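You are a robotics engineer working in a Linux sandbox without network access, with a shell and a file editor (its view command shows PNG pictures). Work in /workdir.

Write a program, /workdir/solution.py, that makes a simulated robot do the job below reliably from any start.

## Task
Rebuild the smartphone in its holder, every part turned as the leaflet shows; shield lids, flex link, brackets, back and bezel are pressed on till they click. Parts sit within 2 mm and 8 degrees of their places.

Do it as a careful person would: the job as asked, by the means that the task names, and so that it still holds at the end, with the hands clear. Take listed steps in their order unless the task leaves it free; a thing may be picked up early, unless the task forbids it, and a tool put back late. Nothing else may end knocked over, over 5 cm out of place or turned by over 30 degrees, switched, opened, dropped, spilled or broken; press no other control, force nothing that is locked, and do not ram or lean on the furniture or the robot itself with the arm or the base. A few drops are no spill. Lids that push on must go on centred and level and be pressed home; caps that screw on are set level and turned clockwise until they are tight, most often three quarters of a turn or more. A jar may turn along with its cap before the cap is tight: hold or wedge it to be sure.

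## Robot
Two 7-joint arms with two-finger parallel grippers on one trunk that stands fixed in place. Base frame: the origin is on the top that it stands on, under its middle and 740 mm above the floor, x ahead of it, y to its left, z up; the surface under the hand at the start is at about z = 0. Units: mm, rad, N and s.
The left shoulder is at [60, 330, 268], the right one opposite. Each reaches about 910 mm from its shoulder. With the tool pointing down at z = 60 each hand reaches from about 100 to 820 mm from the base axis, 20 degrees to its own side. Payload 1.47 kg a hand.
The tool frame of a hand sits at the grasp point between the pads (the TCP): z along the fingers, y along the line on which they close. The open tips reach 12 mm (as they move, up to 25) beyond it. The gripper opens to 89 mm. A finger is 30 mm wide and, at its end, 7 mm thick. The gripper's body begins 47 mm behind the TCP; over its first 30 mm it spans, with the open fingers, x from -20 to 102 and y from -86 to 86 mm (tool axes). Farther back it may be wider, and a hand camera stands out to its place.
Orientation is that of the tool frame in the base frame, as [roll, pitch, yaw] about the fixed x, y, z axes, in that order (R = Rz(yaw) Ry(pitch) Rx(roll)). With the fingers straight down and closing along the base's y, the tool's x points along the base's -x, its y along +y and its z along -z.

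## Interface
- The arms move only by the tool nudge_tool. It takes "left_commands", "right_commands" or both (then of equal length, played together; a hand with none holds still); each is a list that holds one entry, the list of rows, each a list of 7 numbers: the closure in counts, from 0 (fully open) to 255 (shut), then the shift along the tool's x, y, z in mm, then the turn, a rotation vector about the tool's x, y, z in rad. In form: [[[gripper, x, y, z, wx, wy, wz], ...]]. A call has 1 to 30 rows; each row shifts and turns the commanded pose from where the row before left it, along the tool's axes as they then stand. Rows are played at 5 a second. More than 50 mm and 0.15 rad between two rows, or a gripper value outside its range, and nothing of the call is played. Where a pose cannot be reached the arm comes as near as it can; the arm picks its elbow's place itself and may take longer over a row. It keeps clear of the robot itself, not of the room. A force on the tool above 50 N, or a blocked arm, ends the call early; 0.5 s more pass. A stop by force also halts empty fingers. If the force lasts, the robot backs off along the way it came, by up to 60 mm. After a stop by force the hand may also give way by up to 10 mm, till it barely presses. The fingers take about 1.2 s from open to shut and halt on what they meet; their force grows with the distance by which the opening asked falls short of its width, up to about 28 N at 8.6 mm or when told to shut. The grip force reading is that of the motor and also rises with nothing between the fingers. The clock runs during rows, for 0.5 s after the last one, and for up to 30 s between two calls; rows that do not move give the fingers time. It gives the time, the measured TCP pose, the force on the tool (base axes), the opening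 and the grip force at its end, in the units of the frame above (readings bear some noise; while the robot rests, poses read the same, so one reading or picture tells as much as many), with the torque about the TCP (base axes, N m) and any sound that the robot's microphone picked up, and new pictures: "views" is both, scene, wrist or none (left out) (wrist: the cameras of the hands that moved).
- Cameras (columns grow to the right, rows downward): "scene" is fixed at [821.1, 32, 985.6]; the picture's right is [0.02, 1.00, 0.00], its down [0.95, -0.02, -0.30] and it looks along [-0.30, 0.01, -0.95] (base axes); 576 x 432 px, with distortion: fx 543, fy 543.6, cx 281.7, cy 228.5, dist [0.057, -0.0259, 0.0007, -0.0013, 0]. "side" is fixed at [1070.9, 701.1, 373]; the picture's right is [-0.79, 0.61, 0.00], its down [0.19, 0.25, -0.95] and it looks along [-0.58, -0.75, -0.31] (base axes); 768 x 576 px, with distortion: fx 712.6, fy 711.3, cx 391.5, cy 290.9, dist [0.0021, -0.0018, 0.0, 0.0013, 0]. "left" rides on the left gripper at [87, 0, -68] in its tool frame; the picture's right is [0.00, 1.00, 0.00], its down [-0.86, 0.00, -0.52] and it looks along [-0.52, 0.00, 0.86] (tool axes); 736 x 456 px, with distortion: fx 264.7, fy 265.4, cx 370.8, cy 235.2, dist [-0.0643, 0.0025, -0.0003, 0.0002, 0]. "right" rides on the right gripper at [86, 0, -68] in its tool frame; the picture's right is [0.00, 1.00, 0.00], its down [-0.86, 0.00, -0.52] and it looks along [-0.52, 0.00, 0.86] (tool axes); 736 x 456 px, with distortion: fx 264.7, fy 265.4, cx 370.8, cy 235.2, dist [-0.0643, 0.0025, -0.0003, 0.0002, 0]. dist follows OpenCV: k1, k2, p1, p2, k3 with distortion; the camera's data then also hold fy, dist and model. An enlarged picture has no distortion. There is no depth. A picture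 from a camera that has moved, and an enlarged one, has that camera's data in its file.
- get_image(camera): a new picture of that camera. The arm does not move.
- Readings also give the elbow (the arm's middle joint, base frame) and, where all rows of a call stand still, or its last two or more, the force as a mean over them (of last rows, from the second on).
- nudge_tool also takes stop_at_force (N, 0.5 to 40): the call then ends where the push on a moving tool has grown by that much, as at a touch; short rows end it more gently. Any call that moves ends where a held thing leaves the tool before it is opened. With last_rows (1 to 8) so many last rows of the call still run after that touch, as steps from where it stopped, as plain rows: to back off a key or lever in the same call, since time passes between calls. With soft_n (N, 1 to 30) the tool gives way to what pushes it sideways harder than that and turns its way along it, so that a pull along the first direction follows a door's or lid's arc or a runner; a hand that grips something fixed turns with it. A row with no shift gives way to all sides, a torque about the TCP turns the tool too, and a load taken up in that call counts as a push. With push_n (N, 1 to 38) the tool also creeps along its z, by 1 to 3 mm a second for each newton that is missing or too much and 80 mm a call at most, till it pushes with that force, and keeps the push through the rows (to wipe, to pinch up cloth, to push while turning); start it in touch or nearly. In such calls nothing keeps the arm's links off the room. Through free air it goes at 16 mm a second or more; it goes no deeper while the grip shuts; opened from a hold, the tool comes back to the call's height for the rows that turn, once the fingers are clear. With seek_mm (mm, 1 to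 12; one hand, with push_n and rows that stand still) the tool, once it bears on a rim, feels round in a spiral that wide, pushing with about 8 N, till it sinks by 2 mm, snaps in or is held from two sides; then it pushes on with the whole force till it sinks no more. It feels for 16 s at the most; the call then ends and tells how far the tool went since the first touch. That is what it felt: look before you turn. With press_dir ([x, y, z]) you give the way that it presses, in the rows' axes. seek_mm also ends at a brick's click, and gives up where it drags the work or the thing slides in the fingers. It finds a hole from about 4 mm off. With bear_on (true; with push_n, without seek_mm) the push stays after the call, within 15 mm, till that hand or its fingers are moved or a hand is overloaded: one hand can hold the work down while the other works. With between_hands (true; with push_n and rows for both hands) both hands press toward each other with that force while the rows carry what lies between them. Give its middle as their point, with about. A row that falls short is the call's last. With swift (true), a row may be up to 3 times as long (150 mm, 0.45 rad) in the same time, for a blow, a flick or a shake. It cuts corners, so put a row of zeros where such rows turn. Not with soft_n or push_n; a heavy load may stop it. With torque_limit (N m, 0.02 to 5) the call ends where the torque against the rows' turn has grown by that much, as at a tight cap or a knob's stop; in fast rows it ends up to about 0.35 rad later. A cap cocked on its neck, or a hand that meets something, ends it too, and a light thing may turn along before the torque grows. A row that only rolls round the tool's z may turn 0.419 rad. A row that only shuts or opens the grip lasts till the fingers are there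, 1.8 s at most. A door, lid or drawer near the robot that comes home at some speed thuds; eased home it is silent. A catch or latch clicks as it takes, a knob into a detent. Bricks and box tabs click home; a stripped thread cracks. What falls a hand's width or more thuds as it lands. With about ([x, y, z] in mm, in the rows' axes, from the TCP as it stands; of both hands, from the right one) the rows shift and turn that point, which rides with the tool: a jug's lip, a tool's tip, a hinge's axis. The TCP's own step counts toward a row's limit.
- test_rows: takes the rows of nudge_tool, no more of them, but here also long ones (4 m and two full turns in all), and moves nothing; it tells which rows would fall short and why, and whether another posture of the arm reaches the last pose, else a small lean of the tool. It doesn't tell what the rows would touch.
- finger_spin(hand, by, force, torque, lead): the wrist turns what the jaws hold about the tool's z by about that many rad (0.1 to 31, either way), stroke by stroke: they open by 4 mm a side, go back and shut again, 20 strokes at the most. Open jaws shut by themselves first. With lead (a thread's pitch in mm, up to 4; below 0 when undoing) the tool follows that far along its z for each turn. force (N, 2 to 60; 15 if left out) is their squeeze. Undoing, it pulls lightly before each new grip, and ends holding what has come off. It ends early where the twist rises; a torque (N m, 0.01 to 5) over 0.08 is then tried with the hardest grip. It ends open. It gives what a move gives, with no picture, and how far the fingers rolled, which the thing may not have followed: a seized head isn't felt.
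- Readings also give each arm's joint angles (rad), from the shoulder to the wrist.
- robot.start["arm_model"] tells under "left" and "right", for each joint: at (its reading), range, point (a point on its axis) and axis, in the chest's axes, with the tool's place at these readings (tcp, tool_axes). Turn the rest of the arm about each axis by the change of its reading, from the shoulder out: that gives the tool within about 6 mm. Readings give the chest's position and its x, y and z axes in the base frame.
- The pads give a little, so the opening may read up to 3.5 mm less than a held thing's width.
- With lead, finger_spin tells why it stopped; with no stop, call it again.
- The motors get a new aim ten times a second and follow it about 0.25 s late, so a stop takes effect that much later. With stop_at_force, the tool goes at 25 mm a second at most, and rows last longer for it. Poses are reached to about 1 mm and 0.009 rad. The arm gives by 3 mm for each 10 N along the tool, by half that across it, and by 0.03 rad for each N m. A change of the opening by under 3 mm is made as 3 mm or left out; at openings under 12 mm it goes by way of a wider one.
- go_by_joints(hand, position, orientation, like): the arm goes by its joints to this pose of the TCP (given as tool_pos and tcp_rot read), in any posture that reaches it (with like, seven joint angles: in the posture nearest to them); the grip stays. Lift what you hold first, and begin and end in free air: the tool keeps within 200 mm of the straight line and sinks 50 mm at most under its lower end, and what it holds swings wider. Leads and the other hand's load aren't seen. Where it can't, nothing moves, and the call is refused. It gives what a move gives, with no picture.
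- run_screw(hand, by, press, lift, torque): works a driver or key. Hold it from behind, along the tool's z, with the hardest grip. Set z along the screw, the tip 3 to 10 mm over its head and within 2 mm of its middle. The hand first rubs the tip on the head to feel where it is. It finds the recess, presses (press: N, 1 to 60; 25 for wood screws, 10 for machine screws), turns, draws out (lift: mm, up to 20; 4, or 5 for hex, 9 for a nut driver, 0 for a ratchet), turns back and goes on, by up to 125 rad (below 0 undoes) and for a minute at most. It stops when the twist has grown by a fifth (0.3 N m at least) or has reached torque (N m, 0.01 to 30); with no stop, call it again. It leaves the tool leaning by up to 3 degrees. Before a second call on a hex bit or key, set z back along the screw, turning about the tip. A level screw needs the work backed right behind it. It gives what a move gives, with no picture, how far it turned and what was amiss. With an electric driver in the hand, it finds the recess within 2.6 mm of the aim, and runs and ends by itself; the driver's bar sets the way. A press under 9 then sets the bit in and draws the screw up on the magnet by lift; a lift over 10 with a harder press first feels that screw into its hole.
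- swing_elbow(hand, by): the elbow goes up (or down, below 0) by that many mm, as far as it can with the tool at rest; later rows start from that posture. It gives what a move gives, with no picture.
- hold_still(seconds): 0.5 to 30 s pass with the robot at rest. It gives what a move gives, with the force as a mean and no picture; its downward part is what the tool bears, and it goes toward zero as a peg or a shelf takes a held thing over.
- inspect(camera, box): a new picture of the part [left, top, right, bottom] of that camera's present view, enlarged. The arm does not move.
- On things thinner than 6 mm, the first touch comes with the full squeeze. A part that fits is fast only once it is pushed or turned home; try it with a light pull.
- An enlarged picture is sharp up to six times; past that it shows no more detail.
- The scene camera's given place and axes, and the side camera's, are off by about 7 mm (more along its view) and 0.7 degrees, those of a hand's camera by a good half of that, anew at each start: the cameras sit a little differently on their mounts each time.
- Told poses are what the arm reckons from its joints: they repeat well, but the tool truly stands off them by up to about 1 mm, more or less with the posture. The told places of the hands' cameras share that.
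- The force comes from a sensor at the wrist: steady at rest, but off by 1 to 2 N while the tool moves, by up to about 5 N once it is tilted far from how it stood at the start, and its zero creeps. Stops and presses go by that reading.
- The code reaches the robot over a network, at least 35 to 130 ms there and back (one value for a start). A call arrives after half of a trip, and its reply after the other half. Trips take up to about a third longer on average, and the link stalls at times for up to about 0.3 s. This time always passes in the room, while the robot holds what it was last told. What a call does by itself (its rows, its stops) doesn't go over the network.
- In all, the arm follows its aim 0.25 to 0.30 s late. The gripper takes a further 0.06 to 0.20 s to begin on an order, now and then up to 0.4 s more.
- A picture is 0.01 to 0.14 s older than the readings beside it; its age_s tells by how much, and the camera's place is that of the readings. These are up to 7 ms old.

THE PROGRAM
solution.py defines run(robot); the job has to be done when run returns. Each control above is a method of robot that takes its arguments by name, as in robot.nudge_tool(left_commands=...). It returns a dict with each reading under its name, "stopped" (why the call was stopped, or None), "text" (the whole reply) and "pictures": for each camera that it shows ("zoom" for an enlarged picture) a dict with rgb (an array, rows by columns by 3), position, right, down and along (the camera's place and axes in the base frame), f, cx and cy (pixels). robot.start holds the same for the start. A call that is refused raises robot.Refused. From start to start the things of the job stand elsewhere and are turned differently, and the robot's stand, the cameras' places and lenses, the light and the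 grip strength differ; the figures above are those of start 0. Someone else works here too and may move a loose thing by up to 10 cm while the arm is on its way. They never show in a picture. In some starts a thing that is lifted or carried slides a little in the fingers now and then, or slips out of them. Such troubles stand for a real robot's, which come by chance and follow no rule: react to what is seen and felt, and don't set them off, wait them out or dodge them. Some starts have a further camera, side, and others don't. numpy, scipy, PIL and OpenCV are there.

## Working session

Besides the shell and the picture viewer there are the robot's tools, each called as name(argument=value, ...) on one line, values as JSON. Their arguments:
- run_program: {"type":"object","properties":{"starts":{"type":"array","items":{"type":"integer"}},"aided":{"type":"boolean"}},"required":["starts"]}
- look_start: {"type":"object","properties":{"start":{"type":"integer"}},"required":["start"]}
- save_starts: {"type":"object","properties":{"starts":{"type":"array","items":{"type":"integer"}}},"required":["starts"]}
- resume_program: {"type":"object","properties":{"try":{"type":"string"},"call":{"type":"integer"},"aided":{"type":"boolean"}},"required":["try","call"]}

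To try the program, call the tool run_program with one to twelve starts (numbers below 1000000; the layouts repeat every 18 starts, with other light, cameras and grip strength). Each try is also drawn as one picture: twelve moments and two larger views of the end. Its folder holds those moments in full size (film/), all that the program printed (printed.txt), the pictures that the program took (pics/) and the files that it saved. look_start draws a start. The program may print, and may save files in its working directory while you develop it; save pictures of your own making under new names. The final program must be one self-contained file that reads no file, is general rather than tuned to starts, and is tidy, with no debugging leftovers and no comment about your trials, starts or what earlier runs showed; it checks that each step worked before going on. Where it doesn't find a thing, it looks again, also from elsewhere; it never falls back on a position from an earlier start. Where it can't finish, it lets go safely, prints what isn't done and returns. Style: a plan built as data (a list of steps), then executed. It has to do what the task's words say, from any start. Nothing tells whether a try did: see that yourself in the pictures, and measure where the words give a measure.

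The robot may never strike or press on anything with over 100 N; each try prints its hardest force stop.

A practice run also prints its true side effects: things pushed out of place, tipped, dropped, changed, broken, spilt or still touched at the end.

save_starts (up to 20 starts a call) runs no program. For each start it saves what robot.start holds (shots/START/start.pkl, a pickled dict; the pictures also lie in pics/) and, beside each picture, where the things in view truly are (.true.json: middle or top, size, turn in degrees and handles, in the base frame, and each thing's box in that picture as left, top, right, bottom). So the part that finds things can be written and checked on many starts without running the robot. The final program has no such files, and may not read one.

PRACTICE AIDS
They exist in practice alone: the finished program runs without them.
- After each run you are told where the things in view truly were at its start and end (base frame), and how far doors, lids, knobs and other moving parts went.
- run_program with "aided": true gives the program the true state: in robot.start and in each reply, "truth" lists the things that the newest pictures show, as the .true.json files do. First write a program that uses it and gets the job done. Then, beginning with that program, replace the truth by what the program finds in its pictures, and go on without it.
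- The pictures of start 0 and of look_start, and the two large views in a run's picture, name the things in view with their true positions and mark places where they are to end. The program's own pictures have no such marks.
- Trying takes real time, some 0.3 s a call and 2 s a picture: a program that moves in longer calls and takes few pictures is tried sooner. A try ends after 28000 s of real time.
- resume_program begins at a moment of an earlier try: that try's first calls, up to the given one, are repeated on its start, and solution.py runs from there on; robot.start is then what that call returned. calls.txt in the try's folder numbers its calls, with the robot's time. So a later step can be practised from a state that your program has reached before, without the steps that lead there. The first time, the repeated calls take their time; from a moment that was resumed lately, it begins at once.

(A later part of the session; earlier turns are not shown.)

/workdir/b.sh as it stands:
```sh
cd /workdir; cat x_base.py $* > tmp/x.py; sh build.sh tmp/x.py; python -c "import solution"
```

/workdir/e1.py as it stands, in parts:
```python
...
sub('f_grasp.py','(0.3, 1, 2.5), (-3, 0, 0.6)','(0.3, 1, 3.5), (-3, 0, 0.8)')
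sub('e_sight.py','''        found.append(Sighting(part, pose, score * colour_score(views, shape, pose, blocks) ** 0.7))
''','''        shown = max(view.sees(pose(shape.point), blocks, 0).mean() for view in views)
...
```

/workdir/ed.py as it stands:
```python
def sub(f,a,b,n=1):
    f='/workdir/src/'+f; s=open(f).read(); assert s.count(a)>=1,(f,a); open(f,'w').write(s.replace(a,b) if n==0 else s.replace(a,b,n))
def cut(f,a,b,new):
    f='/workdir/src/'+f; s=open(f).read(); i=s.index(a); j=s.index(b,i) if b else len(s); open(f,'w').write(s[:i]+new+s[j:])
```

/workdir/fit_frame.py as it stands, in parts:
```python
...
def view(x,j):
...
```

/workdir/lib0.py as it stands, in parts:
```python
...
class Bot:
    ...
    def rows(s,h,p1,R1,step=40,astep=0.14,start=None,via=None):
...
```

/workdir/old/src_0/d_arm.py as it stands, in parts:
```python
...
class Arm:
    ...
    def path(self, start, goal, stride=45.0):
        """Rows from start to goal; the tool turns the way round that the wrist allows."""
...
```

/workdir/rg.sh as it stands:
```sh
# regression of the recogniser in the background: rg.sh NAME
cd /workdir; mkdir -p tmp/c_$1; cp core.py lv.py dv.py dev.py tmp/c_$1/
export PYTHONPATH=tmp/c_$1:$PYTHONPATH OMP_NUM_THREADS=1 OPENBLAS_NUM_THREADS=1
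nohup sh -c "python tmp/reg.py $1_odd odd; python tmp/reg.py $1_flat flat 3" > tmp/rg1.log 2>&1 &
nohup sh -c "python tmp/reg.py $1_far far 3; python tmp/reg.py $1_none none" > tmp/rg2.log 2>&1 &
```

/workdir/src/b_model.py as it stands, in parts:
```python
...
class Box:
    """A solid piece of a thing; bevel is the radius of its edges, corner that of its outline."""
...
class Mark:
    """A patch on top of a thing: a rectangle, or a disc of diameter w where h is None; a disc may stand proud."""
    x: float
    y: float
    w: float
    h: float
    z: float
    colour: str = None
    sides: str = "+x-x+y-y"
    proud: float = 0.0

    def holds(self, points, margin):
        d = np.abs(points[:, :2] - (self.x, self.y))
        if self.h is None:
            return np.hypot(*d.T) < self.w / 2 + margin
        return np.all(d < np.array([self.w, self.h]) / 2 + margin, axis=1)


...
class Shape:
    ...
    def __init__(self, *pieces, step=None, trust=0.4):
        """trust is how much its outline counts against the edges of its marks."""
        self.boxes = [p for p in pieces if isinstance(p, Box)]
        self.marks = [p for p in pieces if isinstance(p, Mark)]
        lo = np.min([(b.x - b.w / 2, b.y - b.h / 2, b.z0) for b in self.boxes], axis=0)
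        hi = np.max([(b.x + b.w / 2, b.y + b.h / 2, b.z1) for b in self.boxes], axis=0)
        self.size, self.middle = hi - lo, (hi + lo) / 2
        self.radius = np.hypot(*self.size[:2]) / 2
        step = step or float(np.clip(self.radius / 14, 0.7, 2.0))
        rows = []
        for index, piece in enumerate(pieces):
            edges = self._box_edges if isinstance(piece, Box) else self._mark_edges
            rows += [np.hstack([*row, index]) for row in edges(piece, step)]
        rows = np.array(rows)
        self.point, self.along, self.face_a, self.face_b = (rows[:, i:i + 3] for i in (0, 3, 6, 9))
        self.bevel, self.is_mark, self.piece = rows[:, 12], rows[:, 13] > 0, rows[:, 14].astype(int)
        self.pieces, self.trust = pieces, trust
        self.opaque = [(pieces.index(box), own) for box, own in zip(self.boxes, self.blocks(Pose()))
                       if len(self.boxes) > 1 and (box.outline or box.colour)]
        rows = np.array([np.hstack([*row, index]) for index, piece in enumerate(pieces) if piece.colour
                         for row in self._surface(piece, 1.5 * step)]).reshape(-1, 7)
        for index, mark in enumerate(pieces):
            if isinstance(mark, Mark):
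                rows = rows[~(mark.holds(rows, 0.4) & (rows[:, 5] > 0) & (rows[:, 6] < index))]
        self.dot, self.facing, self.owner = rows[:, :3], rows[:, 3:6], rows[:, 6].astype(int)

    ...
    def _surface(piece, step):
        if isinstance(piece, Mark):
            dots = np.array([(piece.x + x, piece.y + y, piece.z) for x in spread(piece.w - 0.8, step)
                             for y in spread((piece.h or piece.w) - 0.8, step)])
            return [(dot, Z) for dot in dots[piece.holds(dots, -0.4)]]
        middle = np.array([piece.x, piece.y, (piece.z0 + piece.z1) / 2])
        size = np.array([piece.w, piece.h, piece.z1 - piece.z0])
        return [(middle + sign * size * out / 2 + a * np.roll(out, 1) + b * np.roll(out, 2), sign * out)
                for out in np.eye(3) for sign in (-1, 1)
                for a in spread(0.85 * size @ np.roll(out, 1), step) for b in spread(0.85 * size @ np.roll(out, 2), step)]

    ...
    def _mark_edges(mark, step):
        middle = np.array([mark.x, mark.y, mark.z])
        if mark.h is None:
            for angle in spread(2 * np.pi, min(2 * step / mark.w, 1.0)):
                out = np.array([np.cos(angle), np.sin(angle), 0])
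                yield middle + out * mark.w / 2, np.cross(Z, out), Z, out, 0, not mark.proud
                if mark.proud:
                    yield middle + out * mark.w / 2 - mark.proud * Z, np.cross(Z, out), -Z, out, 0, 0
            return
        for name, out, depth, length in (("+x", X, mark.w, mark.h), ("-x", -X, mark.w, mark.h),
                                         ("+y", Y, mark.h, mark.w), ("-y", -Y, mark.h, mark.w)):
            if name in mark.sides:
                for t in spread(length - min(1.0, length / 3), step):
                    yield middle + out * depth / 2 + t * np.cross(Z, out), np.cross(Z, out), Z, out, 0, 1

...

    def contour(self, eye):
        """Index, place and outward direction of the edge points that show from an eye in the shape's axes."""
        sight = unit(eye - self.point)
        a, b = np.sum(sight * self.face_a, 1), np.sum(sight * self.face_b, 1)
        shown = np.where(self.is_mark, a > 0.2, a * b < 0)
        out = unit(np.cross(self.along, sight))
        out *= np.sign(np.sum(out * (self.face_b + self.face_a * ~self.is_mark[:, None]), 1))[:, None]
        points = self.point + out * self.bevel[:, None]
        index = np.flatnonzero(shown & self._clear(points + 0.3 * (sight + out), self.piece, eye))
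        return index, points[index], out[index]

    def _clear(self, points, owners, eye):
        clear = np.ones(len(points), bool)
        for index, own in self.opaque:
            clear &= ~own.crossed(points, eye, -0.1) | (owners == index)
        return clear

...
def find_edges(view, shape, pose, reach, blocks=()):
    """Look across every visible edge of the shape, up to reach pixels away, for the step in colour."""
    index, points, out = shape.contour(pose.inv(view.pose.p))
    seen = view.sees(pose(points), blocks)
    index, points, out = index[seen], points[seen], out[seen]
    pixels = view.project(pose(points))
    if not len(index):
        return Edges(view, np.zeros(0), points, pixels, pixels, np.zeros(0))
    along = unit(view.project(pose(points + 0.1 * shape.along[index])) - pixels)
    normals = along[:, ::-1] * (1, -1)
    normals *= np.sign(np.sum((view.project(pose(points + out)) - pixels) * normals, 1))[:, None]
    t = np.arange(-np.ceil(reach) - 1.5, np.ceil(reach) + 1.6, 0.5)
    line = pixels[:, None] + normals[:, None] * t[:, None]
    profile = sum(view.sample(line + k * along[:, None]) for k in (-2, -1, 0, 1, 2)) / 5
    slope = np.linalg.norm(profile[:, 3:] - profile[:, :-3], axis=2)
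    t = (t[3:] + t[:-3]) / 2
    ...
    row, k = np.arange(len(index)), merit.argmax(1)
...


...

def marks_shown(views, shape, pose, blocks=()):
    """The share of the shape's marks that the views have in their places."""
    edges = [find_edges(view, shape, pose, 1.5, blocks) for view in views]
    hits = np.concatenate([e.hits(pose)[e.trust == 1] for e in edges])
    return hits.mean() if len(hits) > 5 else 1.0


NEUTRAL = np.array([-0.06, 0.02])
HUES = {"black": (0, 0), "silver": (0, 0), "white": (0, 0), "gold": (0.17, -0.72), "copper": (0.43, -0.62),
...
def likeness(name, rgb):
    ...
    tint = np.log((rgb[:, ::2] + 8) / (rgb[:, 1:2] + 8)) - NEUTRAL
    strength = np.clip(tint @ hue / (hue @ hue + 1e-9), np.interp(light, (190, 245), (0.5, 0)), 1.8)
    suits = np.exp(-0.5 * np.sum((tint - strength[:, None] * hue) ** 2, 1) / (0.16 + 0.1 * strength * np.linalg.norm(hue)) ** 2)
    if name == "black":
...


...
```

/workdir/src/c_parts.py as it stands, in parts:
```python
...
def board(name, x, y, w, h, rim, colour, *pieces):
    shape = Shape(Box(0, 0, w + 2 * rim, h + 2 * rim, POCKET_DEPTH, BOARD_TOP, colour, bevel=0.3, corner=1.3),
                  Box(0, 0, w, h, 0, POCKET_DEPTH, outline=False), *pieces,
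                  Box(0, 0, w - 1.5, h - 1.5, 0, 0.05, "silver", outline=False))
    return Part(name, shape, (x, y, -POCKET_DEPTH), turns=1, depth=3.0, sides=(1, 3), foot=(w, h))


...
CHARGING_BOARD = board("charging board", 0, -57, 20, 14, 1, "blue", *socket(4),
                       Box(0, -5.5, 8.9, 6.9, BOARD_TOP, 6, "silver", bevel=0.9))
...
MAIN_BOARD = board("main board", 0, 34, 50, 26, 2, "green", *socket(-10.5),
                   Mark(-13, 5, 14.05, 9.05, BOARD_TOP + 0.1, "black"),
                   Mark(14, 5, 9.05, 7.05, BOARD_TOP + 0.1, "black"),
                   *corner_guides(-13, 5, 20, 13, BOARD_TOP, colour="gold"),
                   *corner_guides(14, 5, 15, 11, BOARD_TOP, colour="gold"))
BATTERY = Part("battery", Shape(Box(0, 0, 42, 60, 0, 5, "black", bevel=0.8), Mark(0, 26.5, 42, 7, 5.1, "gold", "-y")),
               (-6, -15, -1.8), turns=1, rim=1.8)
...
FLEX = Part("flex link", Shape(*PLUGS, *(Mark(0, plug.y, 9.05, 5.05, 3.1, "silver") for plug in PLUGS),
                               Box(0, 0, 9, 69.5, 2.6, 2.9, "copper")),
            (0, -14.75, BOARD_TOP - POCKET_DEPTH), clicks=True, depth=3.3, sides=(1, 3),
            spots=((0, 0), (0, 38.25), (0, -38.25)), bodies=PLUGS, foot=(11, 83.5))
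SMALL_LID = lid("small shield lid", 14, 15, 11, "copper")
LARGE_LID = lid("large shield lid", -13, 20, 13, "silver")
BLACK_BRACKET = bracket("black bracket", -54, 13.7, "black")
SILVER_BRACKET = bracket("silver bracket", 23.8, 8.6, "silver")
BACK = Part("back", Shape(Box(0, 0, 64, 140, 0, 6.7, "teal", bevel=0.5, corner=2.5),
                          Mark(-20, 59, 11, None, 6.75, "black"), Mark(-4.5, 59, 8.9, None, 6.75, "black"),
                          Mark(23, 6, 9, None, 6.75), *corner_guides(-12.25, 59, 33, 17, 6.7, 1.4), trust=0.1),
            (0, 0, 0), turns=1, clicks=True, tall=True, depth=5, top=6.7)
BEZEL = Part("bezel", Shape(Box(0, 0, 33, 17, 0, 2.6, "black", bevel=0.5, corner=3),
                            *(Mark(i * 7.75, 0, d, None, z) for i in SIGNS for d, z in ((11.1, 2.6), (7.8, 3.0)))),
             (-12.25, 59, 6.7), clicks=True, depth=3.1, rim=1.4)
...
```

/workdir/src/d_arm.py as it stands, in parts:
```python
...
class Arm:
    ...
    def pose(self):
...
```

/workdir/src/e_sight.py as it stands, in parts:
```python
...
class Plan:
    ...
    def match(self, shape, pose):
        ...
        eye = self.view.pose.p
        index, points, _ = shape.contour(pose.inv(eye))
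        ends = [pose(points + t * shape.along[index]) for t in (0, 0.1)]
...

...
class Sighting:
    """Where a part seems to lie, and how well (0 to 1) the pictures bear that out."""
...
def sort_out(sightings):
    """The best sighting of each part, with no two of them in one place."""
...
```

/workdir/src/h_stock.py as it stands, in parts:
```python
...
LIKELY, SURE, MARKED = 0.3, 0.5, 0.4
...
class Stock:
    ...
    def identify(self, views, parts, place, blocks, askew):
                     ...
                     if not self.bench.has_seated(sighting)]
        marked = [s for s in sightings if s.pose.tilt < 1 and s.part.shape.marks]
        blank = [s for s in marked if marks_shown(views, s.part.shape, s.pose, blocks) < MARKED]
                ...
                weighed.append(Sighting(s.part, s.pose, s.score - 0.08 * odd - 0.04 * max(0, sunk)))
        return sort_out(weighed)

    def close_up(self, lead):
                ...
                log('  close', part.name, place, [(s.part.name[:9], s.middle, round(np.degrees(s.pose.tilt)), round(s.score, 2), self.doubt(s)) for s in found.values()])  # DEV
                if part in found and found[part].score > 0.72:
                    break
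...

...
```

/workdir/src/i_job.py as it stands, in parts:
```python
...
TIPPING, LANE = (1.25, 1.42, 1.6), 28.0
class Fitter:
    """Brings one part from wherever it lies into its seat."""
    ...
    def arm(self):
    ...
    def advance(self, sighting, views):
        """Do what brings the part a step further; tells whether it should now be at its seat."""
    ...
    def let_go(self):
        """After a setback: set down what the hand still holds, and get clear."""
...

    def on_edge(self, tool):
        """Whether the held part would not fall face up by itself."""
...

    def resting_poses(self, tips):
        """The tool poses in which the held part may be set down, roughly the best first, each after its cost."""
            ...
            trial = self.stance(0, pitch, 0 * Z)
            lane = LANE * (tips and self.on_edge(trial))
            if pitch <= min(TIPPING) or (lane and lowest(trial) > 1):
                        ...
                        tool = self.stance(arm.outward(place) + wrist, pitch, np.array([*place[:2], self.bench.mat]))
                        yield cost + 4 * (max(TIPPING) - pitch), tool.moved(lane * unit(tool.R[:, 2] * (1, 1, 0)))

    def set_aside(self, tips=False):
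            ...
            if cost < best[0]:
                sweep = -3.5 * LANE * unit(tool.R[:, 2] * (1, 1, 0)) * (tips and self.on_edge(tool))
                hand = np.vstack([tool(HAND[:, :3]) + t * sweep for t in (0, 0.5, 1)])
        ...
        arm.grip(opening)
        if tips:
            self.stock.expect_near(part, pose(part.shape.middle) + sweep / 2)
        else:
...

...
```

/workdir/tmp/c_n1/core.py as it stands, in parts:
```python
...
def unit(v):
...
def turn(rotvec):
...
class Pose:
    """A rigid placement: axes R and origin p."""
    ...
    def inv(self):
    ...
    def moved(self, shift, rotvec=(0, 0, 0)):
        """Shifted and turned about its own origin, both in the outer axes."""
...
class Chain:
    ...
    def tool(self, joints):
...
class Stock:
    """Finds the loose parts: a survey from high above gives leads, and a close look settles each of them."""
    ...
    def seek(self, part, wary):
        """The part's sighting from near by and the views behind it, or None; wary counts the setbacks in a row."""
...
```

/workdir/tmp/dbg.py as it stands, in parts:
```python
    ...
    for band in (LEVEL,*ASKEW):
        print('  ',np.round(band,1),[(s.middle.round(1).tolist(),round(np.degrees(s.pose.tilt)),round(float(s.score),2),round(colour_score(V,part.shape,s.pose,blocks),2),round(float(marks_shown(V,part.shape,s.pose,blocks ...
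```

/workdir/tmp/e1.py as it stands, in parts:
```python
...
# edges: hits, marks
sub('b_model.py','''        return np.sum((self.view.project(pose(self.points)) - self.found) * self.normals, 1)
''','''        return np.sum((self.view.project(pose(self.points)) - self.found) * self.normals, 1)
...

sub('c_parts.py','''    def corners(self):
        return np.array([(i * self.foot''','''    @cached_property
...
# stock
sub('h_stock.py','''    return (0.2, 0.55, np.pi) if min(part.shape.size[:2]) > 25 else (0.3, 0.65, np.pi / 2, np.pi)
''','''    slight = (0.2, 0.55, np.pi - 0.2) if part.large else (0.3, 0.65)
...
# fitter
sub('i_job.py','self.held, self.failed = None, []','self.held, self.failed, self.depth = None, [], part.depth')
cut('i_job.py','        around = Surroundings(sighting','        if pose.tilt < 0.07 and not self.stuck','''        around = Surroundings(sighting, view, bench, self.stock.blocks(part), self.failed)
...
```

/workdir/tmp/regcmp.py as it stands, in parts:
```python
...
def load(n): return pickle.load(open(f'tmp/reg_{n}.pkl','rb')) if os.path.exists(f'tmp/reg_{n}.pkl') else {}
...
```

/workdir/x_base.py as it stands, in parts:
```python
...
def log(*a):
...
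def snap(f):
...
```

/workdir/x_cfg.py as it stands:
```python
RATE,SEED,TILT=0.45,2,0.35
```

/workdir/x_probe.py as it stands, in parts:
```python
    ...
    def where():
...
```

```bash
cd /workdir && cat > tmp/e.py <<'E'
from ed import *
cut('i_job.py','    def on_edge(self','    def resting_poses','''    def tumble(self, tool):
        """The way in which the held part has to be toppled to lie face up; zero unless it stands on edge."""
        up = (tool @ self.held).R[:, 2]
        return -unit(up * (1, 1, 0)) * (-0.7 < up[2] < 0.5)

''')
sub('i_job.py','lane = LANE * (tips and self.on_edge(trial))','lane = LANE * self.tumble(trial).any()')
sub('i_job.py','tool.moved(lane * unit(tool.R[:, 2] * (1, 1, 0)))','tool.moved(-LANE * self.tumble(tool))')
sub('i_job.py','sweep = -3.5 * LANE * unit(tool.R[:, 2] * (1, 1, 0)) * (tips and self.on_edge(tool))','sweep = 3.5 * LANE * self.tumble(tool)')
sub('i_job.py','''        if tips:
            self.stock.expect_near''','''        if tips or sweep.any():
            self.stock.expect_near''')
E
PYTHONPATH=$PYTHONPATH:. python tmp/e.py; cat > x_flip.py <<'E'

# practice only: turn parts upside down, then let the recovery turn them back
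FLIP=[False]
def flipper(part):
    b=part.bodies[0]; m=Pose((0,0,(b.z0+b.z1)/2)); return m@Pose(R=turn(np.pi*Y))@m.inv
_rough=rough_grasps
def rough_grasps(part,depth,pose,bearing):
    if not FLIP[0]: yield from _rough(part,depth,pose,bearing); return
    F=flipper(part)
    for g in _rough(part,depth,pose@F,bearing):
        g.tool=F@g.tool; yield g
_tumble=Fitter.tumble
def tumble(self,tool):
    h=self.held
    if FLIP[0]: self.held=h@flipper(self.part)
    try: return _tumble(self,tool)
    finally: self.held=h
Fitter.tumble=tumble
def exercise(bench,stock,part):
    f=Fitter(bench,stock,part); f.upsets=3; FLIP[0]=True; wary=0; steps=[0,0]
    while steps[not FLIP[0]]<6:
        try:
            if wary: f.let_go()
            log('==',part.name,snap(f))
            found=stock.seek(part,wary)
            if not found: break
            s,views=found
            if FLIP[0] and s.pose.tilt>2.9: FLIP[0]=False; log('FLIPPED',part.name,steps); stock.stands.pop(part,None)
            if not FLIP[0] and s.pose.tilt<.07: log('RIGHTED',part.name,steps); print('righted',part.name,steps); return
            steps[not FLIP[0]]+=1
            f.advance(s,views); wary=0
        except Setback as e: wary+=1; log('SETBACK',e)
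    print('FAILED',part.name,steps); log('FAILED',part.name,steps); FLIP[0]=False
    with suppress(Setback): f.let_go()
_plan=make_plan
def make_plan(bench,stock):
    st=bench.arm.robot.start; rng=np.random.default_rng(int(abs(st['left_tool_pos'][0]*1000+st['right_tool_pos'][1]*77))+SEED)
    W={BEZEL:9,SILVER_BRACKET:5,BLACK_BRACKET:5,FLEX:5,BATTERY:3,MAIN_BOARD:3,CHARGING_BOARD:2,SMALL_LID:2,LARGE_LID:2,BACK:1.5}
    p=np.array([*W.values()]); ch=[[*W][i] for i in rng.choice(len(W),3,False,p/p.sum())]
    return [s for s in _plan(bench,stock) if not s[0].startswith(('fit','check'))]+[('x',1,exercise,bench,stock,q) for q in ch]
_searches=Stock.searches
Stock.searches=lambda s,p,l:_searches(s,p,l)[:3]
CAP[0]=3600
E
sh b.sh x_cfg.py x_flip.py && python chk.py; sleep 500; export PYTHONPATH=$PYTHONPATH:.; python tmp/regcmp.py old_far n1_far false,att | tail -40; python tmp/regcmp.py old_odd n1_odd miss,false,att | grep -v "| ok [^|]*$"
```

```text
unknown attrs ['Refused', 'choice', 'default_rng', 'exc_info', 'go_by_joints', 'nudge_tool', 'process_time', 'sliding_window_view', 'start', 'stride_tricks', 'sub', 'time']
unused ['RATE', 'TILT']
213 040_start0 126 earpiece ([474.0, 38.0, 9.0], 90) | miss [ 399. -150.    7.] t178 0.35 | false [ 392. -151.   12.] t117 0.50
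383 040_start11 156 earpiece ([398.0, 132.0, 10.0], 90) | false [465. 216.  16.] t178 0.51 | miss [465. 216.  16.] t180 0.48
413 040_start11 335 vibration un ([509.0, 177.0, 9.0], 90) | false [556.  92.  35.] t174 0.52 | miss [556.  92.  34.] t112 0.47
434 040_start11 429 vibration un ([509.0, 177.0, 9.0], 90) | miss [565.  90.  33.] t94 0.32 | false [556.  92.  36.] t159 0.51
466 040_start11 562 antenna ([489.0, -79.0, 7.0], 0) | miss [465. 254.  17.] t167 0.35 | false [465. 259.  18.] t151 0.57
688 040_start16 535 flex link ([479.0, 314.0, 9.0], 123) | miss [478. 314.  11.] t168 0.34 | ok [479. 314.  10.] t124 0.78
870 040_start5 703 small shield ([615.0, -78.0, 11.0], 61) | false [608.  66.  30.] t175 0.56 | miss [608.  66.  30.] t180 0.43
Counter({('miss', 'miss'): 101, ('miss', 'false'): 3, ('false', 'miss'): 3, ('ok', 'ok'): 1, ('miss', 'ok'): 1}) cpu 1.7 6.1
149 039_start3 143 antenna ([630.0, -243.0, 5.0], 15) | att [ 630. -243.    8.] t0 0.93 | att [ 630. -243.    8.] t0 0.94
197 040_start0 53 earpiece ([474.0, 38.0, 9.0], 90) | ok [474.  38.   9.] t93 0.77 | att [475.  38.  14.] t110 0.51
200 040_start0 65 earpiece ([474.0, 38.0, 9.0], 90) | miss [474.  38.  17.] t93 0.30 | att [475.  38.  13.] t117 0.62
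204 040_start0 78 earpiece ([474.0, 38.0, 9.0], 90) | miss [474.  38.  16.] t87 0.39 | att [475.  38.  13.] t117 0.57
207 040_start0 94 earpiece ([474.0, 38.0, 9.0], 90) | miss [474.  38.  17.] t87 0.40 | false [476.  38.  15.] t117 0.54
211 040_start0 114 earpiece ([474.0, 38.0, 9.0], 90) | miss [474.  38.  17.] t87 0.35 | false [476.  38.  15.] t116 0.55
220 040_start0 156 earpiece ([474.0, 38.0, 9.0], 90) | att [475.  38.  10.] t174 0.67 | false [475.  38.  16.] t111 0.50
498 040_start12 72 wide camera ([441.0, 80.0, 32.0], 12) | ok [441.  81.  33.] t11 0.82 | att [441.  81.  32.] t0 0.72
810 040_start5 450 small shield ([615.0, -78.0, 11.0], 61) | miss [614. -81.  10.] t90 0.37 | att [614. -77.  10.] t119 0.78
815 040_start5 469 small shield ([615.0, -78.0, 11.0], 61) | miss [614. -81.  10.] t94 0.44 | att [614. -78.  11.] t118 0.74
822 040_start5 497 small shield ([615.0, -78.0, 11.0], 61) | miss [614. -76.  12.] t46 0.39 | att [614. -78.  11.] t118 0.75
840 040_start5 579 small shield ([615.0, -78.0, 11.0], 61) | miss [614. -76.  11.] t46 0.43 | att [614. -78.  11.] t119 0.86
895 040_start7 136 headphone ja ([688.0, 182.0, 3.0], 180) | miss [688. 182.   4.] t177 0.48 | att [688. 182.   5.] t137 0.59
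953 040_start8 128 charging boa ([543.0, 10.0, 19.0], 170) | miss [543.  10.  20.] t174 0.40 | miss [542.  10.  18.] t157 0.44
956 040_start8 138 charging boa ([543.0, 10.0, 19.0], 170) | miss [543.  10.  20.] t174 0.46 | miss [543.   9.  19.] t180 0.47
959 040_start8 153 charging boa ([543.0, 10.0, 19.0], 170) | miss [543.  11.  19.] t174 0.49 | miss [543.  11.  19.] t174 0.43
Counter({('ok', 'ok'): 64, ('miss', 'ok'): 32, ('miss', 'att'): 7, ('miss', 'miss'): 3, ('ok', 'att'): 2, ('miss', 'false'): 2, ('att', 'att'): 1, ('att', 'ok'): 1, ('att', 'false'): 1, ('false', 'ok'): 1}) cpu 1.8 5.9
```

```bash
cd /workdir && export PYTHONPATH=$PYTHONPATH:. OMP_NUM_THREADS=1 OPENBLAS_NUM_THREADS=1; python tmp/regv.py n1_odd,n1_far 956 895 815 466;  python tmp/dbg.py 956 895 815 466
```

```text
956 charging board [543.45   9.59   7.  ] 3 [543.0, 10.0, 19.0]
   [0 0] [([542.8, 10.3, 20.5], 0, 0.27, 0.58, 0.38), ([542.4, 11.4, 20.1], 0, 0.19, 0.6, 0.39), ([542.6, 10.0, 20.9], 0, 0.18, 0.56, 0.1)]
   [0. 1.] [([542.3, 8.1, 20.4], 17, 0.24, 0.63, 0.39), ([542.4, 7.9, 20.3], 22, 0.2, 0.64, 0.33), ([544.4, 8.7, 19.0], 22, 0.17, 0.58, 0.36)]
   [1.  2.2] [([542.5, 13.2, 12.3], 112, 0.42, 0.85, 1.0), ([538.6, 8.7, 12.7], 114, 0.32, 0.79, 1.0), ([538.3, 8.7, 12.6], 113, 0.26, 0.79, 1.0)]
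   [2.2 3.1] [([544.3, 9.5, 19.1], 162, 0.5, 0.89, 1.0), ([542.3, 8.5, 19.0], 151, 0.48, 0.81, 1.0), ([542.0, 9.6, 18.4], 150, 0.47, 0.83, 1.0)]
   [3.1 3.1] [([542.9, 9.2, 18.9], 180, 0.55, 0.92, 1.0), ([543.1, 9.5, 19.7], 180, 0.47, 0.91, 1.0), ([541.9, 9.8, 19.9], 180, 0.46, 0.89, 1.0)]
895 headphone jack [687.16 181.08   7.53] 3 [688.0, 182.0, 3.0]
   [0 0] [([688.4, 181.5, 7.6], 0, 0.24, 0.52, 0.15), ([688.4, 181.6, 7.6], 0, 0.22, 0.52, 0.15)]
   [0. 1.] [([688.1, 181.5, 6.4], 50, 0.37, 0.64, 0.04), ([688.8, 181.6, 8.8], 10, 0.23, 0.52, 0.15), ([689.5, 181.4, 10.2], 65, 0.18, 0.42, 0.16)]
   [1.  2.2] [([688.4, 181.6, 7.5], 123, 0.55, 0.88, 1.0), ([688.5, 181.5, 8.5], 122, 0.43, 0.71, 1.0), ([688.4, 181.6, 7.5], 57, 0.36, 0.73, 0.03)]
   [2.2 3.1] [([688.5, 181.5, 8.5], 122, 0.43, 0.71, 1.0), ([688.5, 181.5, 8.5], 122, 0.43, 0.71, 1.0), ([688.9, 181.5, 8.8], 164, 0.43, 0.75, 1.0)]
   [3.1 3.1] [([688.3, 181.5, 8.2], 180, 0.5, 0.78, 1.0), ([688.4, 181.6, 8.4], 180, 0.48, 0.79, 1.0), ([685.6, 185.5, 8.0], 180, 0.18, 0.47, 1.0)]
815 small shield lid [614.82 -78.29  13.82] 3 [615.0, -78.0, 11.0]
   [0 0] [([614.1, -79.7, 8.3], 0, 0.34, 0.84, 0.15), ([614.4, -75.1, 15.4], 0, 0.32, 0.82, 0.17), ([614.4, -80.7, 5.0], 0, 0.31, 0.78, 0.13)]
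   [0. 1.] [([614.1, -77.7, 11.1], 61, 0.77, 0.94, 0.82), ([614.4, -77.5, 11.2], 59, 0.76, 0.93, 0.8), ([614.4, -77.5, 11.3], 60, 0.75, 0.93, 0.81)]
   [1.  2.2] [([614.2, -77.6, 11.2], 118, 0.82, 0.94, 1.0), ([614.2, -77.6, 11.2], 118, 0.82, 0.94, 1.0), ([614.2, -77.6, 11.2], 118, 0.81, 0.94, 1.0)]
   [2.2 3.1] [([614.3, -77.6, 11.1], 118, 0.84, 0.94, 1.0), ([614.2, -77.6, 11.2], 118, 0.82, 0.94, 1.0), ([614.2, -77.6, 11.2], 118, 0.82, 0.94, 1.0)]
   [3.1 3.1] [([614.1, -80.5, 6.8], 180, 0.39, 0.8, 1.0), ([614.1, -80.4, 6.5], 180, 0.39, 0.8, 1.0), ([614.5, -74.9, 15.7], 180, 0.39, 0.8, 1.0)]
466 antenna [463.62 257.22   8.6 ] 3 [489.0, -79.0, 7.0]
   [0 0] [([465.2, 259.6, 19.2], 0, 0.23, 0.58, 0.03), ([464.7, 259.0, 17.0], 0, 0.22, 0.55, 0.05), ([464.7, 254.3, 16.9], 0, 0.21, 0.56, 0.05)]
   [0. 1.] [([465.0, 258.9, 18.0], 32, 0.35, 0.59, 0.02), ([465.0, 258.9, 18.2], 24, 0.34, 0.57, 0.06), ([465.0, 260.6, 18.1], 31, 0.31, 0.57, 0.04)]
   [1.  2.2] [([465.0, 258.9, 18.1], 145, 0.62, 0.69, 1.0), ([466.6, 259.1, 20.6], 91, 0.43, 0.69, 1.0), ([465.8, 260.2, 20.1], 112, 0.4, 0.68, 1.0)]
   [2.2 3.1] [([465.0, 258.9, 17.9], 151, 0.65, 0.69, 1.0), ([465.0, 258.9, 17.9], 153, 0.64, 0.69, 1.0), ([465.0, 259.0, 18.2], 157, 0.6, 0.67, 1.0)]
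   [3.1 3.1] [([465.2, 259.6, 19.2], 180, 0.4, 0.67, 1.0), ([465.4, 259.3, 19.7], 180, 0.37, 0.68, 1.0), ([465.2, 254.3, 19.2], 180, 0.34, 0.68, 1.0)]
```

View /workdir/tmp/a.png

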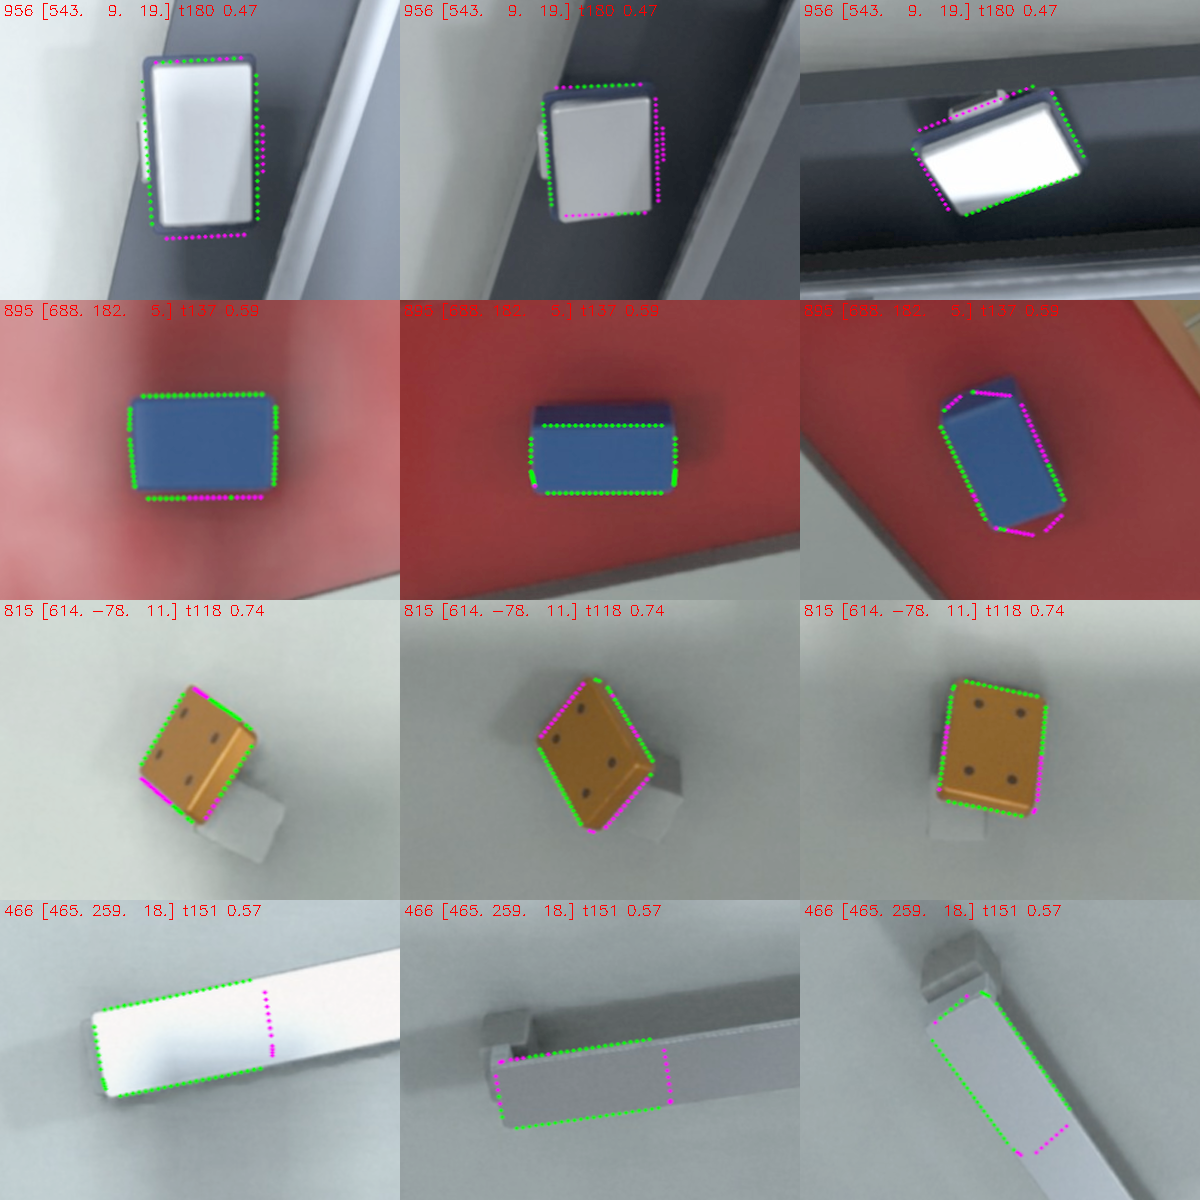

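```bash
cd /workdir && pkill -f reg.py; pkill -f reg.py; cat > tmp/e.py <<'E'
from ed import *
sub('b_model.py','''    """A patch on top of a thing: a rectangle, or a disc of diameter w where h is None; a disc may stand proud."""''','''    """A patch on a thing: a rectangle, or a disc of diameter w where h is None; a disc may stand proud."""''')
sub('b_model.py','''    proud: float = 0.0
''','''    proud: float = 0.0
    facing: int = 1     # -1 on the underside
''')
sub('b_model.py','(rows[:, 5] > 0) & (rows[:, 6] < index)','(rows[:, 5] == mark.facing) & (rows[:, 6] < index)')
sub('b_model.py','return [(dot, Z) for dot in dots','return [(dot, piece.facing * Z) for dot in dots')
sub('b_model.py','yield middle + out * depth / 2 + t * np.cross(Z, out), np.cross(Z, out), Z, out, 0, 1','yield middle + out * depth / 2 + t * np.cross(Z, out), np.cross(Z, out), mark.facing * Z, out, 0, 1')
cut('b_model.py','    def contour(self, eye):','    def _clear(','''    def contour(self, pose, eye):
        """Index, place and outward direction (own axes) of the edge points that show from an eye.

        Where the shape does not lie face up, the creases between its lit and its shaded faces count too.
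        """
        eye = pose.inv(eye)
        sight = unit(eye - self.point)
        a, b = np.sum(sight * self.face_a, 1), np.sum(sight * self.face_b, 1)
        contrast = np.abs((self.face_a - self.face_b) @ pose.R[2])
        crease = (np.minimum(a, b) > 0.25) & (self.bevel > 0.45) & (contrast > 0.4) & (pose.tilt > 0.2)
        shown = np.where(self.is_mark, a > 0.2, a * b < 0) | crease
        out = unit(np.cross(self.along, sight))
        out *= np.sign(np.sum(out * (self.face_b + self.face_a * ~self.is_mark[:, None]), 1))[:, None]
        points = self.point + self.bevel[:, None] * np.where(crease[:, None], unit(self.face_a + self.face_b), out)
        index = np.flatnonzero(shown & self._clear(points + 0.3 * (sight + out), self.piece, eye))
        return index, points[index], out[index]

''')
sub('b_model.py','shape.contour(pose.inv(view.pose.p))','shape.contour(pose, view.pose.p)')
sub('e_sight.py','shape.contour(pose.inv(eye))','shape.contour(pose, eye)')
cut('b_model.py','def marks_shown(','NEUTRAL =','''def marks_shown(views, shape, pose, blocks=()):
    """The share of the shape's marks that the views have in their places; not a number if none is in view."""
    edges = [find_edges(view, shape, pose, 1.5, blocks) for view in views]
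    hits = np.concatenate([e.hits(pose)[e.trust == 1] for e in edges])
    return hits.mean() if len(hits) > 5 else np.nan


''')
sub('b_model.py','''    strength = np.clip(tint @ hue / (hue @ hue + 1e-9), np.interp(light, (190, 245), (0.5, 0)), 1.8)
''','''    faintest = np.interp(light, (190, 245), (0.5 if hue @ hue > 0.3 else 0.65, 0))
    strength = np.clip(tint @ hue / (hue @ hue + 1e-9), faintest, 1.8)
''')
sub('c_parts.py','''*pieces,
                  Box(0, 0, w - 1.5, h - 1.5, 0, 0.05, "silver", outline=False))''','''*pieces,
                  Mark(0, 0, w - 0.4, h - 0.4, 0.2, "silver", facing=-1))''')
cut('h_stock.py','        marked = [s for s in sightings if s.pose.tilt < 1','        return sort_out(weighed)','''        marks = {s: marks_shown(views, s.part.shape, s.pose, blocks) for s in sightings}
        proven = {s.part for s in sightings if marks[s] > MARKED and s.score > SURE}
        weighed = []
        for s in sightings:
            sunk = floor - 1.5 - s.pose(s.part.solid)[:, 2].min()
            odd = s.pose.tilt > 0.03 and (s.pose.tilt < 3.11 or bool(s.part.shape.marks))
            if marks[s] > MARKED or not (s.part in proven or (marks[s] <= MARKED and s.pose.tilt < 1)):
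                weighed.append(Sighting(s.part, s.pose, s.score - 0.08 * odd - 0.04 * max(0, sunk)))
''')
sub('h_stock.py','found[part].score > 0.72','found[part].score > 0.76')
E
PYTHONPATH=$PYTHONPATH:. python tmp/e.py; sh b.sh x_cfg.py x_flip.py; sed -i 's/>\.72/>.76/' tmp/reg.py; export PYTHONPATH=$PYTHONPATH:. OMP_NUM_THREADS=1 OPENBLAS_NUM_THREADS=1; python tmp/dbg.py 956 895 815 466; sh rg.sh n2; sleep 520
```

```text
956 charging board [543.45   9.59   7.  ] 3 [543.0, 10.0, 19.0]
   [0 0] [([542.8, 10.3, 20.5], 0, 0.26, 0.54, 0.38), ([542.4, 11.4, 20.1], 0, 0.18, 0.56, 0.39), ([542.6, 10.0, 20.9], 0, 0.17, 0.52, 0.1)]
   [0. 1.] [([542.4, 8.1, 18.6], 13, 0.24, 0.59, 0.31), ([542.4, 8.1, 18.6], 13, 0.24, 0.59, 0.31), ([544.3, 8.7, 18.9], 24, 0.18, 0.54, 0.35)]
   [1.  2.2] [([542.1, 15.9, 17.5], 92, 0.35, 0.7, nan), ([541.4, 14.7, 11.8], 97, 0.33, 0.64, nan), ([541.2, 15.8, 13.3], 94, 0.28, 0.63, 0.67)]
   [2.2 3.1] [([542.9, 10.3, 19.4], 170, 0.66, 0.92, 0.85), ([543.0, 10.2, 18.9], 172, 0.59, 0.88, 0.73), ([543.0, 9.3, 19.8], 170, 0.53, 0.88, 0.66)]
   [3.1 3.1] [([543.0, 10.0, 18.5], 180, 0.59, 0.91, 0.83), ([543.0, 10.0, 19.4], 180, 0.5, 0.91, 0.58), ([543.5, 9.2, 20.2], 180, 0.47, 0.87, 0.58)]
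895 headphone jack [687.16 181.08   7.53] 3 [688.0, 182.0, 3.0]
   [0 0] [([688.4, 181.5, 7.6], 0, 0.24, 0.52, 0.15), ([688.4, 181.6, 7.6], 0, 0.22, 0.52, 0.15)]
   [0. 1.] [([690.3, 180.9, 6.9], 55, 0.18, 0.47, 0.3)]
   [1.  2.2] [([688.5, 181.5, 8.5], 122, 0.4, 0.71, nan), ([690.1, 184.4, 11.6], 88, 0.34, 0.77, nan), ([689.5, 185.7, 13.1], 97, 0.32, 0.71, nan)]
   [2.2 3.1] [([688.1, 181.5, 5.5], 137, 0.63, 0.83, nan), ([688.5, 181.5, 8.5], 122, 0.39, 0.71, nan), ([693.0, 182.6, 12.5], 130, 0.12, 0.56, nan)]
   [3.1 3.1] [([688.4, 181.5, 8.3], 180, 0.42, 0.78, nan)]
815 small shield lid [614.82 -78.29  13.82] 3 [615.0, -78.0, 11.0]
   [0 0] [([614.1, -79.7, 8.3], 0, 0.34, 0.84, 0.15), ([614.4, -75.1, 15.4], 0, 0.32, 0.82, 0.17), ([614.4, -80.7, 5.0], 0, 0.31, 0.78, 0.13)]
   [0. 1.] [([614.3, -77.6, 11.3], 60, 0.77, 0.93, 0.85), ([614.2, -77.7, 11.1], 61, 0.77, 0.94, 0.82), ([614.1, -77.9, 10.4], 57, 0.62, 0.92, 0.67)]
   [1.  2.2] [([614.2, -77.7, 11.1], 118, 0.83, 0.94, nan), ([614.2, -77.7, 11.1], 118, 0.82, 0.94, nan), ([614.1, -77.6, 11.1], 118, 0.71, 0.94, nan)]
   [2.2 3.1] [([614.2, -77.7, 11.1], 118, 0.82, 0.94, nan), ([614.2, -77.7, 11.1], 118, 0.81, 0.94, nan), ([614.2, -77.6, 10.9], 118, 0.81, 0.94, nan)]
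   [3.1 3.1] [([613.6, -80.5, 5.2], 180, 0.36, 0.79, nan), ([614.1, -80.4, 6.6], 180, 0.35, 0.8, nan), ([614.1, -80.5, 6.8], 180, 0.34, 0.79, nan)]
466 antenna [463.62 257.22   8.6 ] 3 [489.0, -79.0, 7.0]
   [0 0] [([465.2, 259.6, 19.2], 0, 0.2, 0.5, 0.03), ([464.7, 254.3, 16.9], 0, 0.19, 0.49, 0.05), ([465.6, 259.4, 19.8], 0, 0.18, 0.51, 0.02)]
   [0. 1.] [([465.0, 258.9, 17.9], 29, 0.32, 0.53, 0.02), ([464.9, 253.8, 18.0], 31, 0.28, 0.52, 0.02), ([465.0, 260.6, 18.0], 31, 0.28, 0.49, 0.04)]
   [1.  2.2] [([465.0, 258.9, 18.1], 145, 0.52, 0.57, nan), ([466.6, 259.2, 20.6], 91, 0.3, 0.57, nan), ([466.3, 259.0, 17.8], 99, 0.27, 0.55, 0.95)]
   [2.2 3.1] [([465.0, 258.9, 17.8], 153, 0.55, 0.58, nan), ([465.0, 259.2, 18.0], 148, 0.51, 0.57, nan), ([465.0, 260.2, 18.0], 148, 0.47, 0.55, nan)]
   [3.1 3.1] [([465.2, 259.6, 19.2], 180, 0.28, 0.55, nan), ([465.4, 259.3, 19.6], 180, 0.27, 0.56, nan), ([465.2, 259.5, 17.9], 180, 0.24, 0.54, nan)]
```

```bash
cd /workdir; pgrep -af reg.py; export PYTHONPATH=$PYTHONPATH:. OMP_NUM_THREADS=1 OPENBLAS_NUM_THREADS=1; sed -i 's/blocks,3,b.mat)/blocks,3,b.mat*b.on_holder(place,40))/' tmp/dbg.py; python tmp/dbg.py 895; python tmp/regcmp.py n1_odd n2_odd miss,false,att; python tmp/regcmp.py n1_far n2_far false,att | tail; cat tmp/rg1.log tmp/rg2.log
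```

```text
895 headphone jack [687.16 181.08   7.53] 3 [688.0, 182.0, 3.0]
   [0 0] [([688.4, 181.5, 3.7], 0, 0.29, 0.44, 0.0), ([688.4, 181.5, 7.6], 0, 0.24, 0.52, 0.15), ([688.4, 181.6, 7.6], 0, 0.23, 0.52, 0.15)]
   [0. 1.] [([688.1, 181.5, 6.4], 50, 0.35, 0.64, 0.04), ([688.1, 181.5, 6.4], 50, 0.35, 0.64, 0.04), ([687.2, 181.8, 4.8], 50, 0.25, 0.57, 0.25)]
   [1.  2.2] [([688.4, 181.6, 7.5], 123, 0.53, 0.88, nan), ([688.1, 181.4, 3.8], 117, 0.47, 0.85, nan), ([687.1, 181.7, 3.6], 77, 0.36, 0.84, 0.43)]
   [2.2 3.1] [([688.4, 181.5, 3.6], 176, 0.67, 0.71, nan), ([688.1, 181.5, 5.5], 137, 0.62, 0.83, nan), ([688.5, 181.4, 3.9], 127, 0.57, 0.79, nan)]
   [3.1 3.1] [([688.4, 181.6, 3.7], 180, 0.61, 0.74, nan), ([688.4, 181.6, 3.7], 180, 0.59, 0.74, nan), ([688.4, 181.5, 3.7], 180, 0.59, 0.74, nan)]
149 039_start3 143 antenna ([630.0, -243.0, 5.0], 15) | att [ 630. -243.    8.] t0 0.94 | att [ 630. -243.    8.] t0 0.94
197 040_start0 53 earpiece ([474.0, 38.0, 9.0], 90) | att [475.  38.  14.] t110 0.51 | ok [474.  38.   9.] t93 0.74
200 040_start0 65 earpiece ([474.0, 38.0, 9.0], 90) | att [475.  38.  13.] t117 0.62 | ok [474.  38.   9.] t95 0.67
204 040_start0 78 earpiece ([474.0, 38.0, 9.0], 90) | att [475.  38.  13.] t117 0.57 | ok [474.  38.   9.] t96 0.63
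207 040_start0 94 earpiece ([474.0, 38.0, 9.0], 90) | false [476.  38.  15.] t117 0.54 | ok [474.  38.   9.] t95 0.66
211 040_start0 114 earpiece ([474.0, 38.0, 9.0], 90) | false [476.  38.  15.] t116 0.55 | att [474.  38.   9.] t102 0.58
220 040_start0 156 earpiece ([474.0, 38.0, 9.0], 90) | false [475.  38.  16.] t111 0.50 | att [473.  38.   9.] t102 0.67
498 040_start12 72 wide camera ([441.0, 80.0, 32.0], 12) | att [441.  81.  32.] t0 0.72 | ok [441.  81.  33.] t11 0.83
786 040_start5 262 wide camera ([688.0, 15.0, 3.0], 180) | ok [688.  15.   4.] t179 0.56 | att [688.  15.   4.] t169 0.62
810 040_start5 450 small shield ([615.0, -78.0, 11.0], 61) | att [614. -77.  10.] t119 0.78 | ok [614. -77.  11.] t59 0.67
815 040_start5 469 small shield ([615.0, -78.0, 11.0], 61) | att [614. -78.  11.] t118 0.74 | ok [614. -78.  11.] t60 0.69
822 040_start5 497 small shield ([615.0, -78.0, 11.0], 61) | att [614. -78.  11.] t118 0.75 | ok [614. -78.  11.] t62 0.69
840 040_start5 579 small shield ([615.0, -78.0, 11.0], 61) | att [614. -78.  11.] t119 0.86 | ok [614. -78.  11.] t61 0.81
895 040_start7 136 headphone ja ([688.0, 182.0, 3.0], 180) | att [688. 182.   5.] t137 0.59 | ok [688. 182.   4.] t176 0.59
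953 040_start8 128 charging boa ([543.0, 10.0, 19.0], 170) | miss [542.  10.  18.] t157 0.44 | ok [543.   9.  19.] t180 0.54
956 040_start8 138 charging boa ([543.0, 10.0, 19.0], 170) | miss [543.   9.  19.] t180 0.47 | ok [543.  10.  19.] t170 0.58
959 040_start8 153 charging boa ([543.0, 10.0, 19.0], 170) | miss [543.  11.  19.] t174 0.43 | ok [543.  11.  19.] t171 0.56
961 040_start8 159 charging boa ([543.0, 10.0, 19.0], 170) | miss [543.  10.  21.] t161 0.46 | ok [543.  11.  19.] t170 0.52
963 040_start8 190 charging boa ([543.0, 10.0, 19.0], 170) | miss [542.  10.  18.] t157 0.44 | ok [543.   9.  18.] t180 0.58
987 040_start8 287 headphone ja ([532.0, -1.0, 19.0], 180) | ok [532.  -0.  19.] t180 0.61 | miss [533.  -0.  20.] t158 0.49
988 040_start8 290 headphone ja ([532.0, -1.0, 19.0], 180) | ok [532.  -0.  20.] t180 0.81 | miss [531.   2.  17.] t80 0.44
990 040_start8 296 headphone ja ([532.0, -1.0, 19.0], 180) | ok [532.  -0.  19.] t180 0.58 | miss [532.   1.  18.] t84 0.44
Counter({('ok', 'ok'): 103, ('att', 'ok'): 9, ('miss', 'ok'): 5, ('ok', 'miss'): 3, ('false', 'att'): 2, ('att', 'att'): 1, ('false', 'ok'): 1, ('ok', 'att'): 1}) cpu 6.0 6.1
213 040_start0 126 earpiece ([474.0, 38.0, 9.0], 90) | false [ 392. -151.   12.] t117 0.50 | miss [ 392. -151.   12.] t117 0.45
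434 040_start11 429 vibration un ([509.0, 177.0, 9.0], 90) | false [556.  92.  36.] t159 0.51 | miss [556.  92.  35.] t180 0.32
466 040_start11 562 antenna ([489.0, -79.0, 7.0], 0) | false [465. 259.  18.] t151 0.57 | miss [465. 259.  18.] t153 0.47
Counter({('miss', 'miss'): 105, ('false', 'miss'): 3, ('ok', 'ok'): 2}) cpu 6.2 6.4
```

```bash
cd /workdir && export PYTHONPATH=$PYTHONPATH:. OMP_NUM_THREADS=1 OPENBLAS_NUM_THREADS=1; python tmp/regcmp.py old_flat n2_flat miss,false,att; python tmp/dbg.py 988; python tmp/regv.py n1_odd 987 988 990; python - <<'E'
import sys; sys.path.insert(0,'tmp')
from regcmp import *
a,b=load('old_flat'),load('n2_flat')
d=np.array([(a[i][0][2],b[i][0][2],np.linalg.norm(a[i][0][0]-b[i][0][0])) for i in b if a[i][0] and b[i][0]])
print(len(d),np.percentile(d[:,1]-d[:,0],[0,5,50,95,100]),np.percentile(d[:,2],[50,90,100]),(d[:,1]>.76).mean(),(d[:,0]>.72).mean())
E
```

```text
Counter({('ok', 'ok'): 136}) cpu 0.4 1.0
988 headphone jack [532.22  -0.14  18.98] 3 [532.0, -1.0, 19.0]
   [0 0] [([532.4, -0.3, 19.5], 0, 0.43, 0.65, 0.0), ([532.4, -0.3, 19.5], 0, 0.43, 0.65, 0.0), ([532.5, 1.0, 20.7], 0, 0.11, 0.55, 0.05)]
   [0. 1.] [([532.5, -0.6, 20.3], 53, 0.62, 0.97, 0.02), ([532.0, -0.2, 18.4], 40, 0.36, 0.79, 0.01), ([532.3, 0.8, 22.0], 67, 0.35, 0.71, 0.6)]
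   [1.  2.2] [([531.9, 1.2, 17.7], 88, 0.73, 0.97, nan), ([532.0, 0.9, 17.8], 88, 0.53, 0.97, nan), ([531.4, 2.0, 17.0], 80, 0.52, 0.85, 0.8)]
   [2.2 3.1] [([532.4, -0.4, 19.5], 174, 0.85, 0.97, nan), ([531.8, -0.0, 18.1], 164, 0.55, 0.97, nan), ([532.2, -0.2, 19.9], 152, 0.53, 0.96, nan)]
   [3.1 3.1] [([532.4, -0.2, 19.1], 180, 0.93, 0.97, nan), ([532.4, -0.2, 19.2], 180, 0.93, 0.97, nan), ([532.4, -0.2, 19.1], 180, 0.91, 0.97, nan)]
136 [-0.05 -0.02 -0.    0.03  0.1 ] [0.   0.05 0.98] 0.8897058823529411 0.9485294117647058
```

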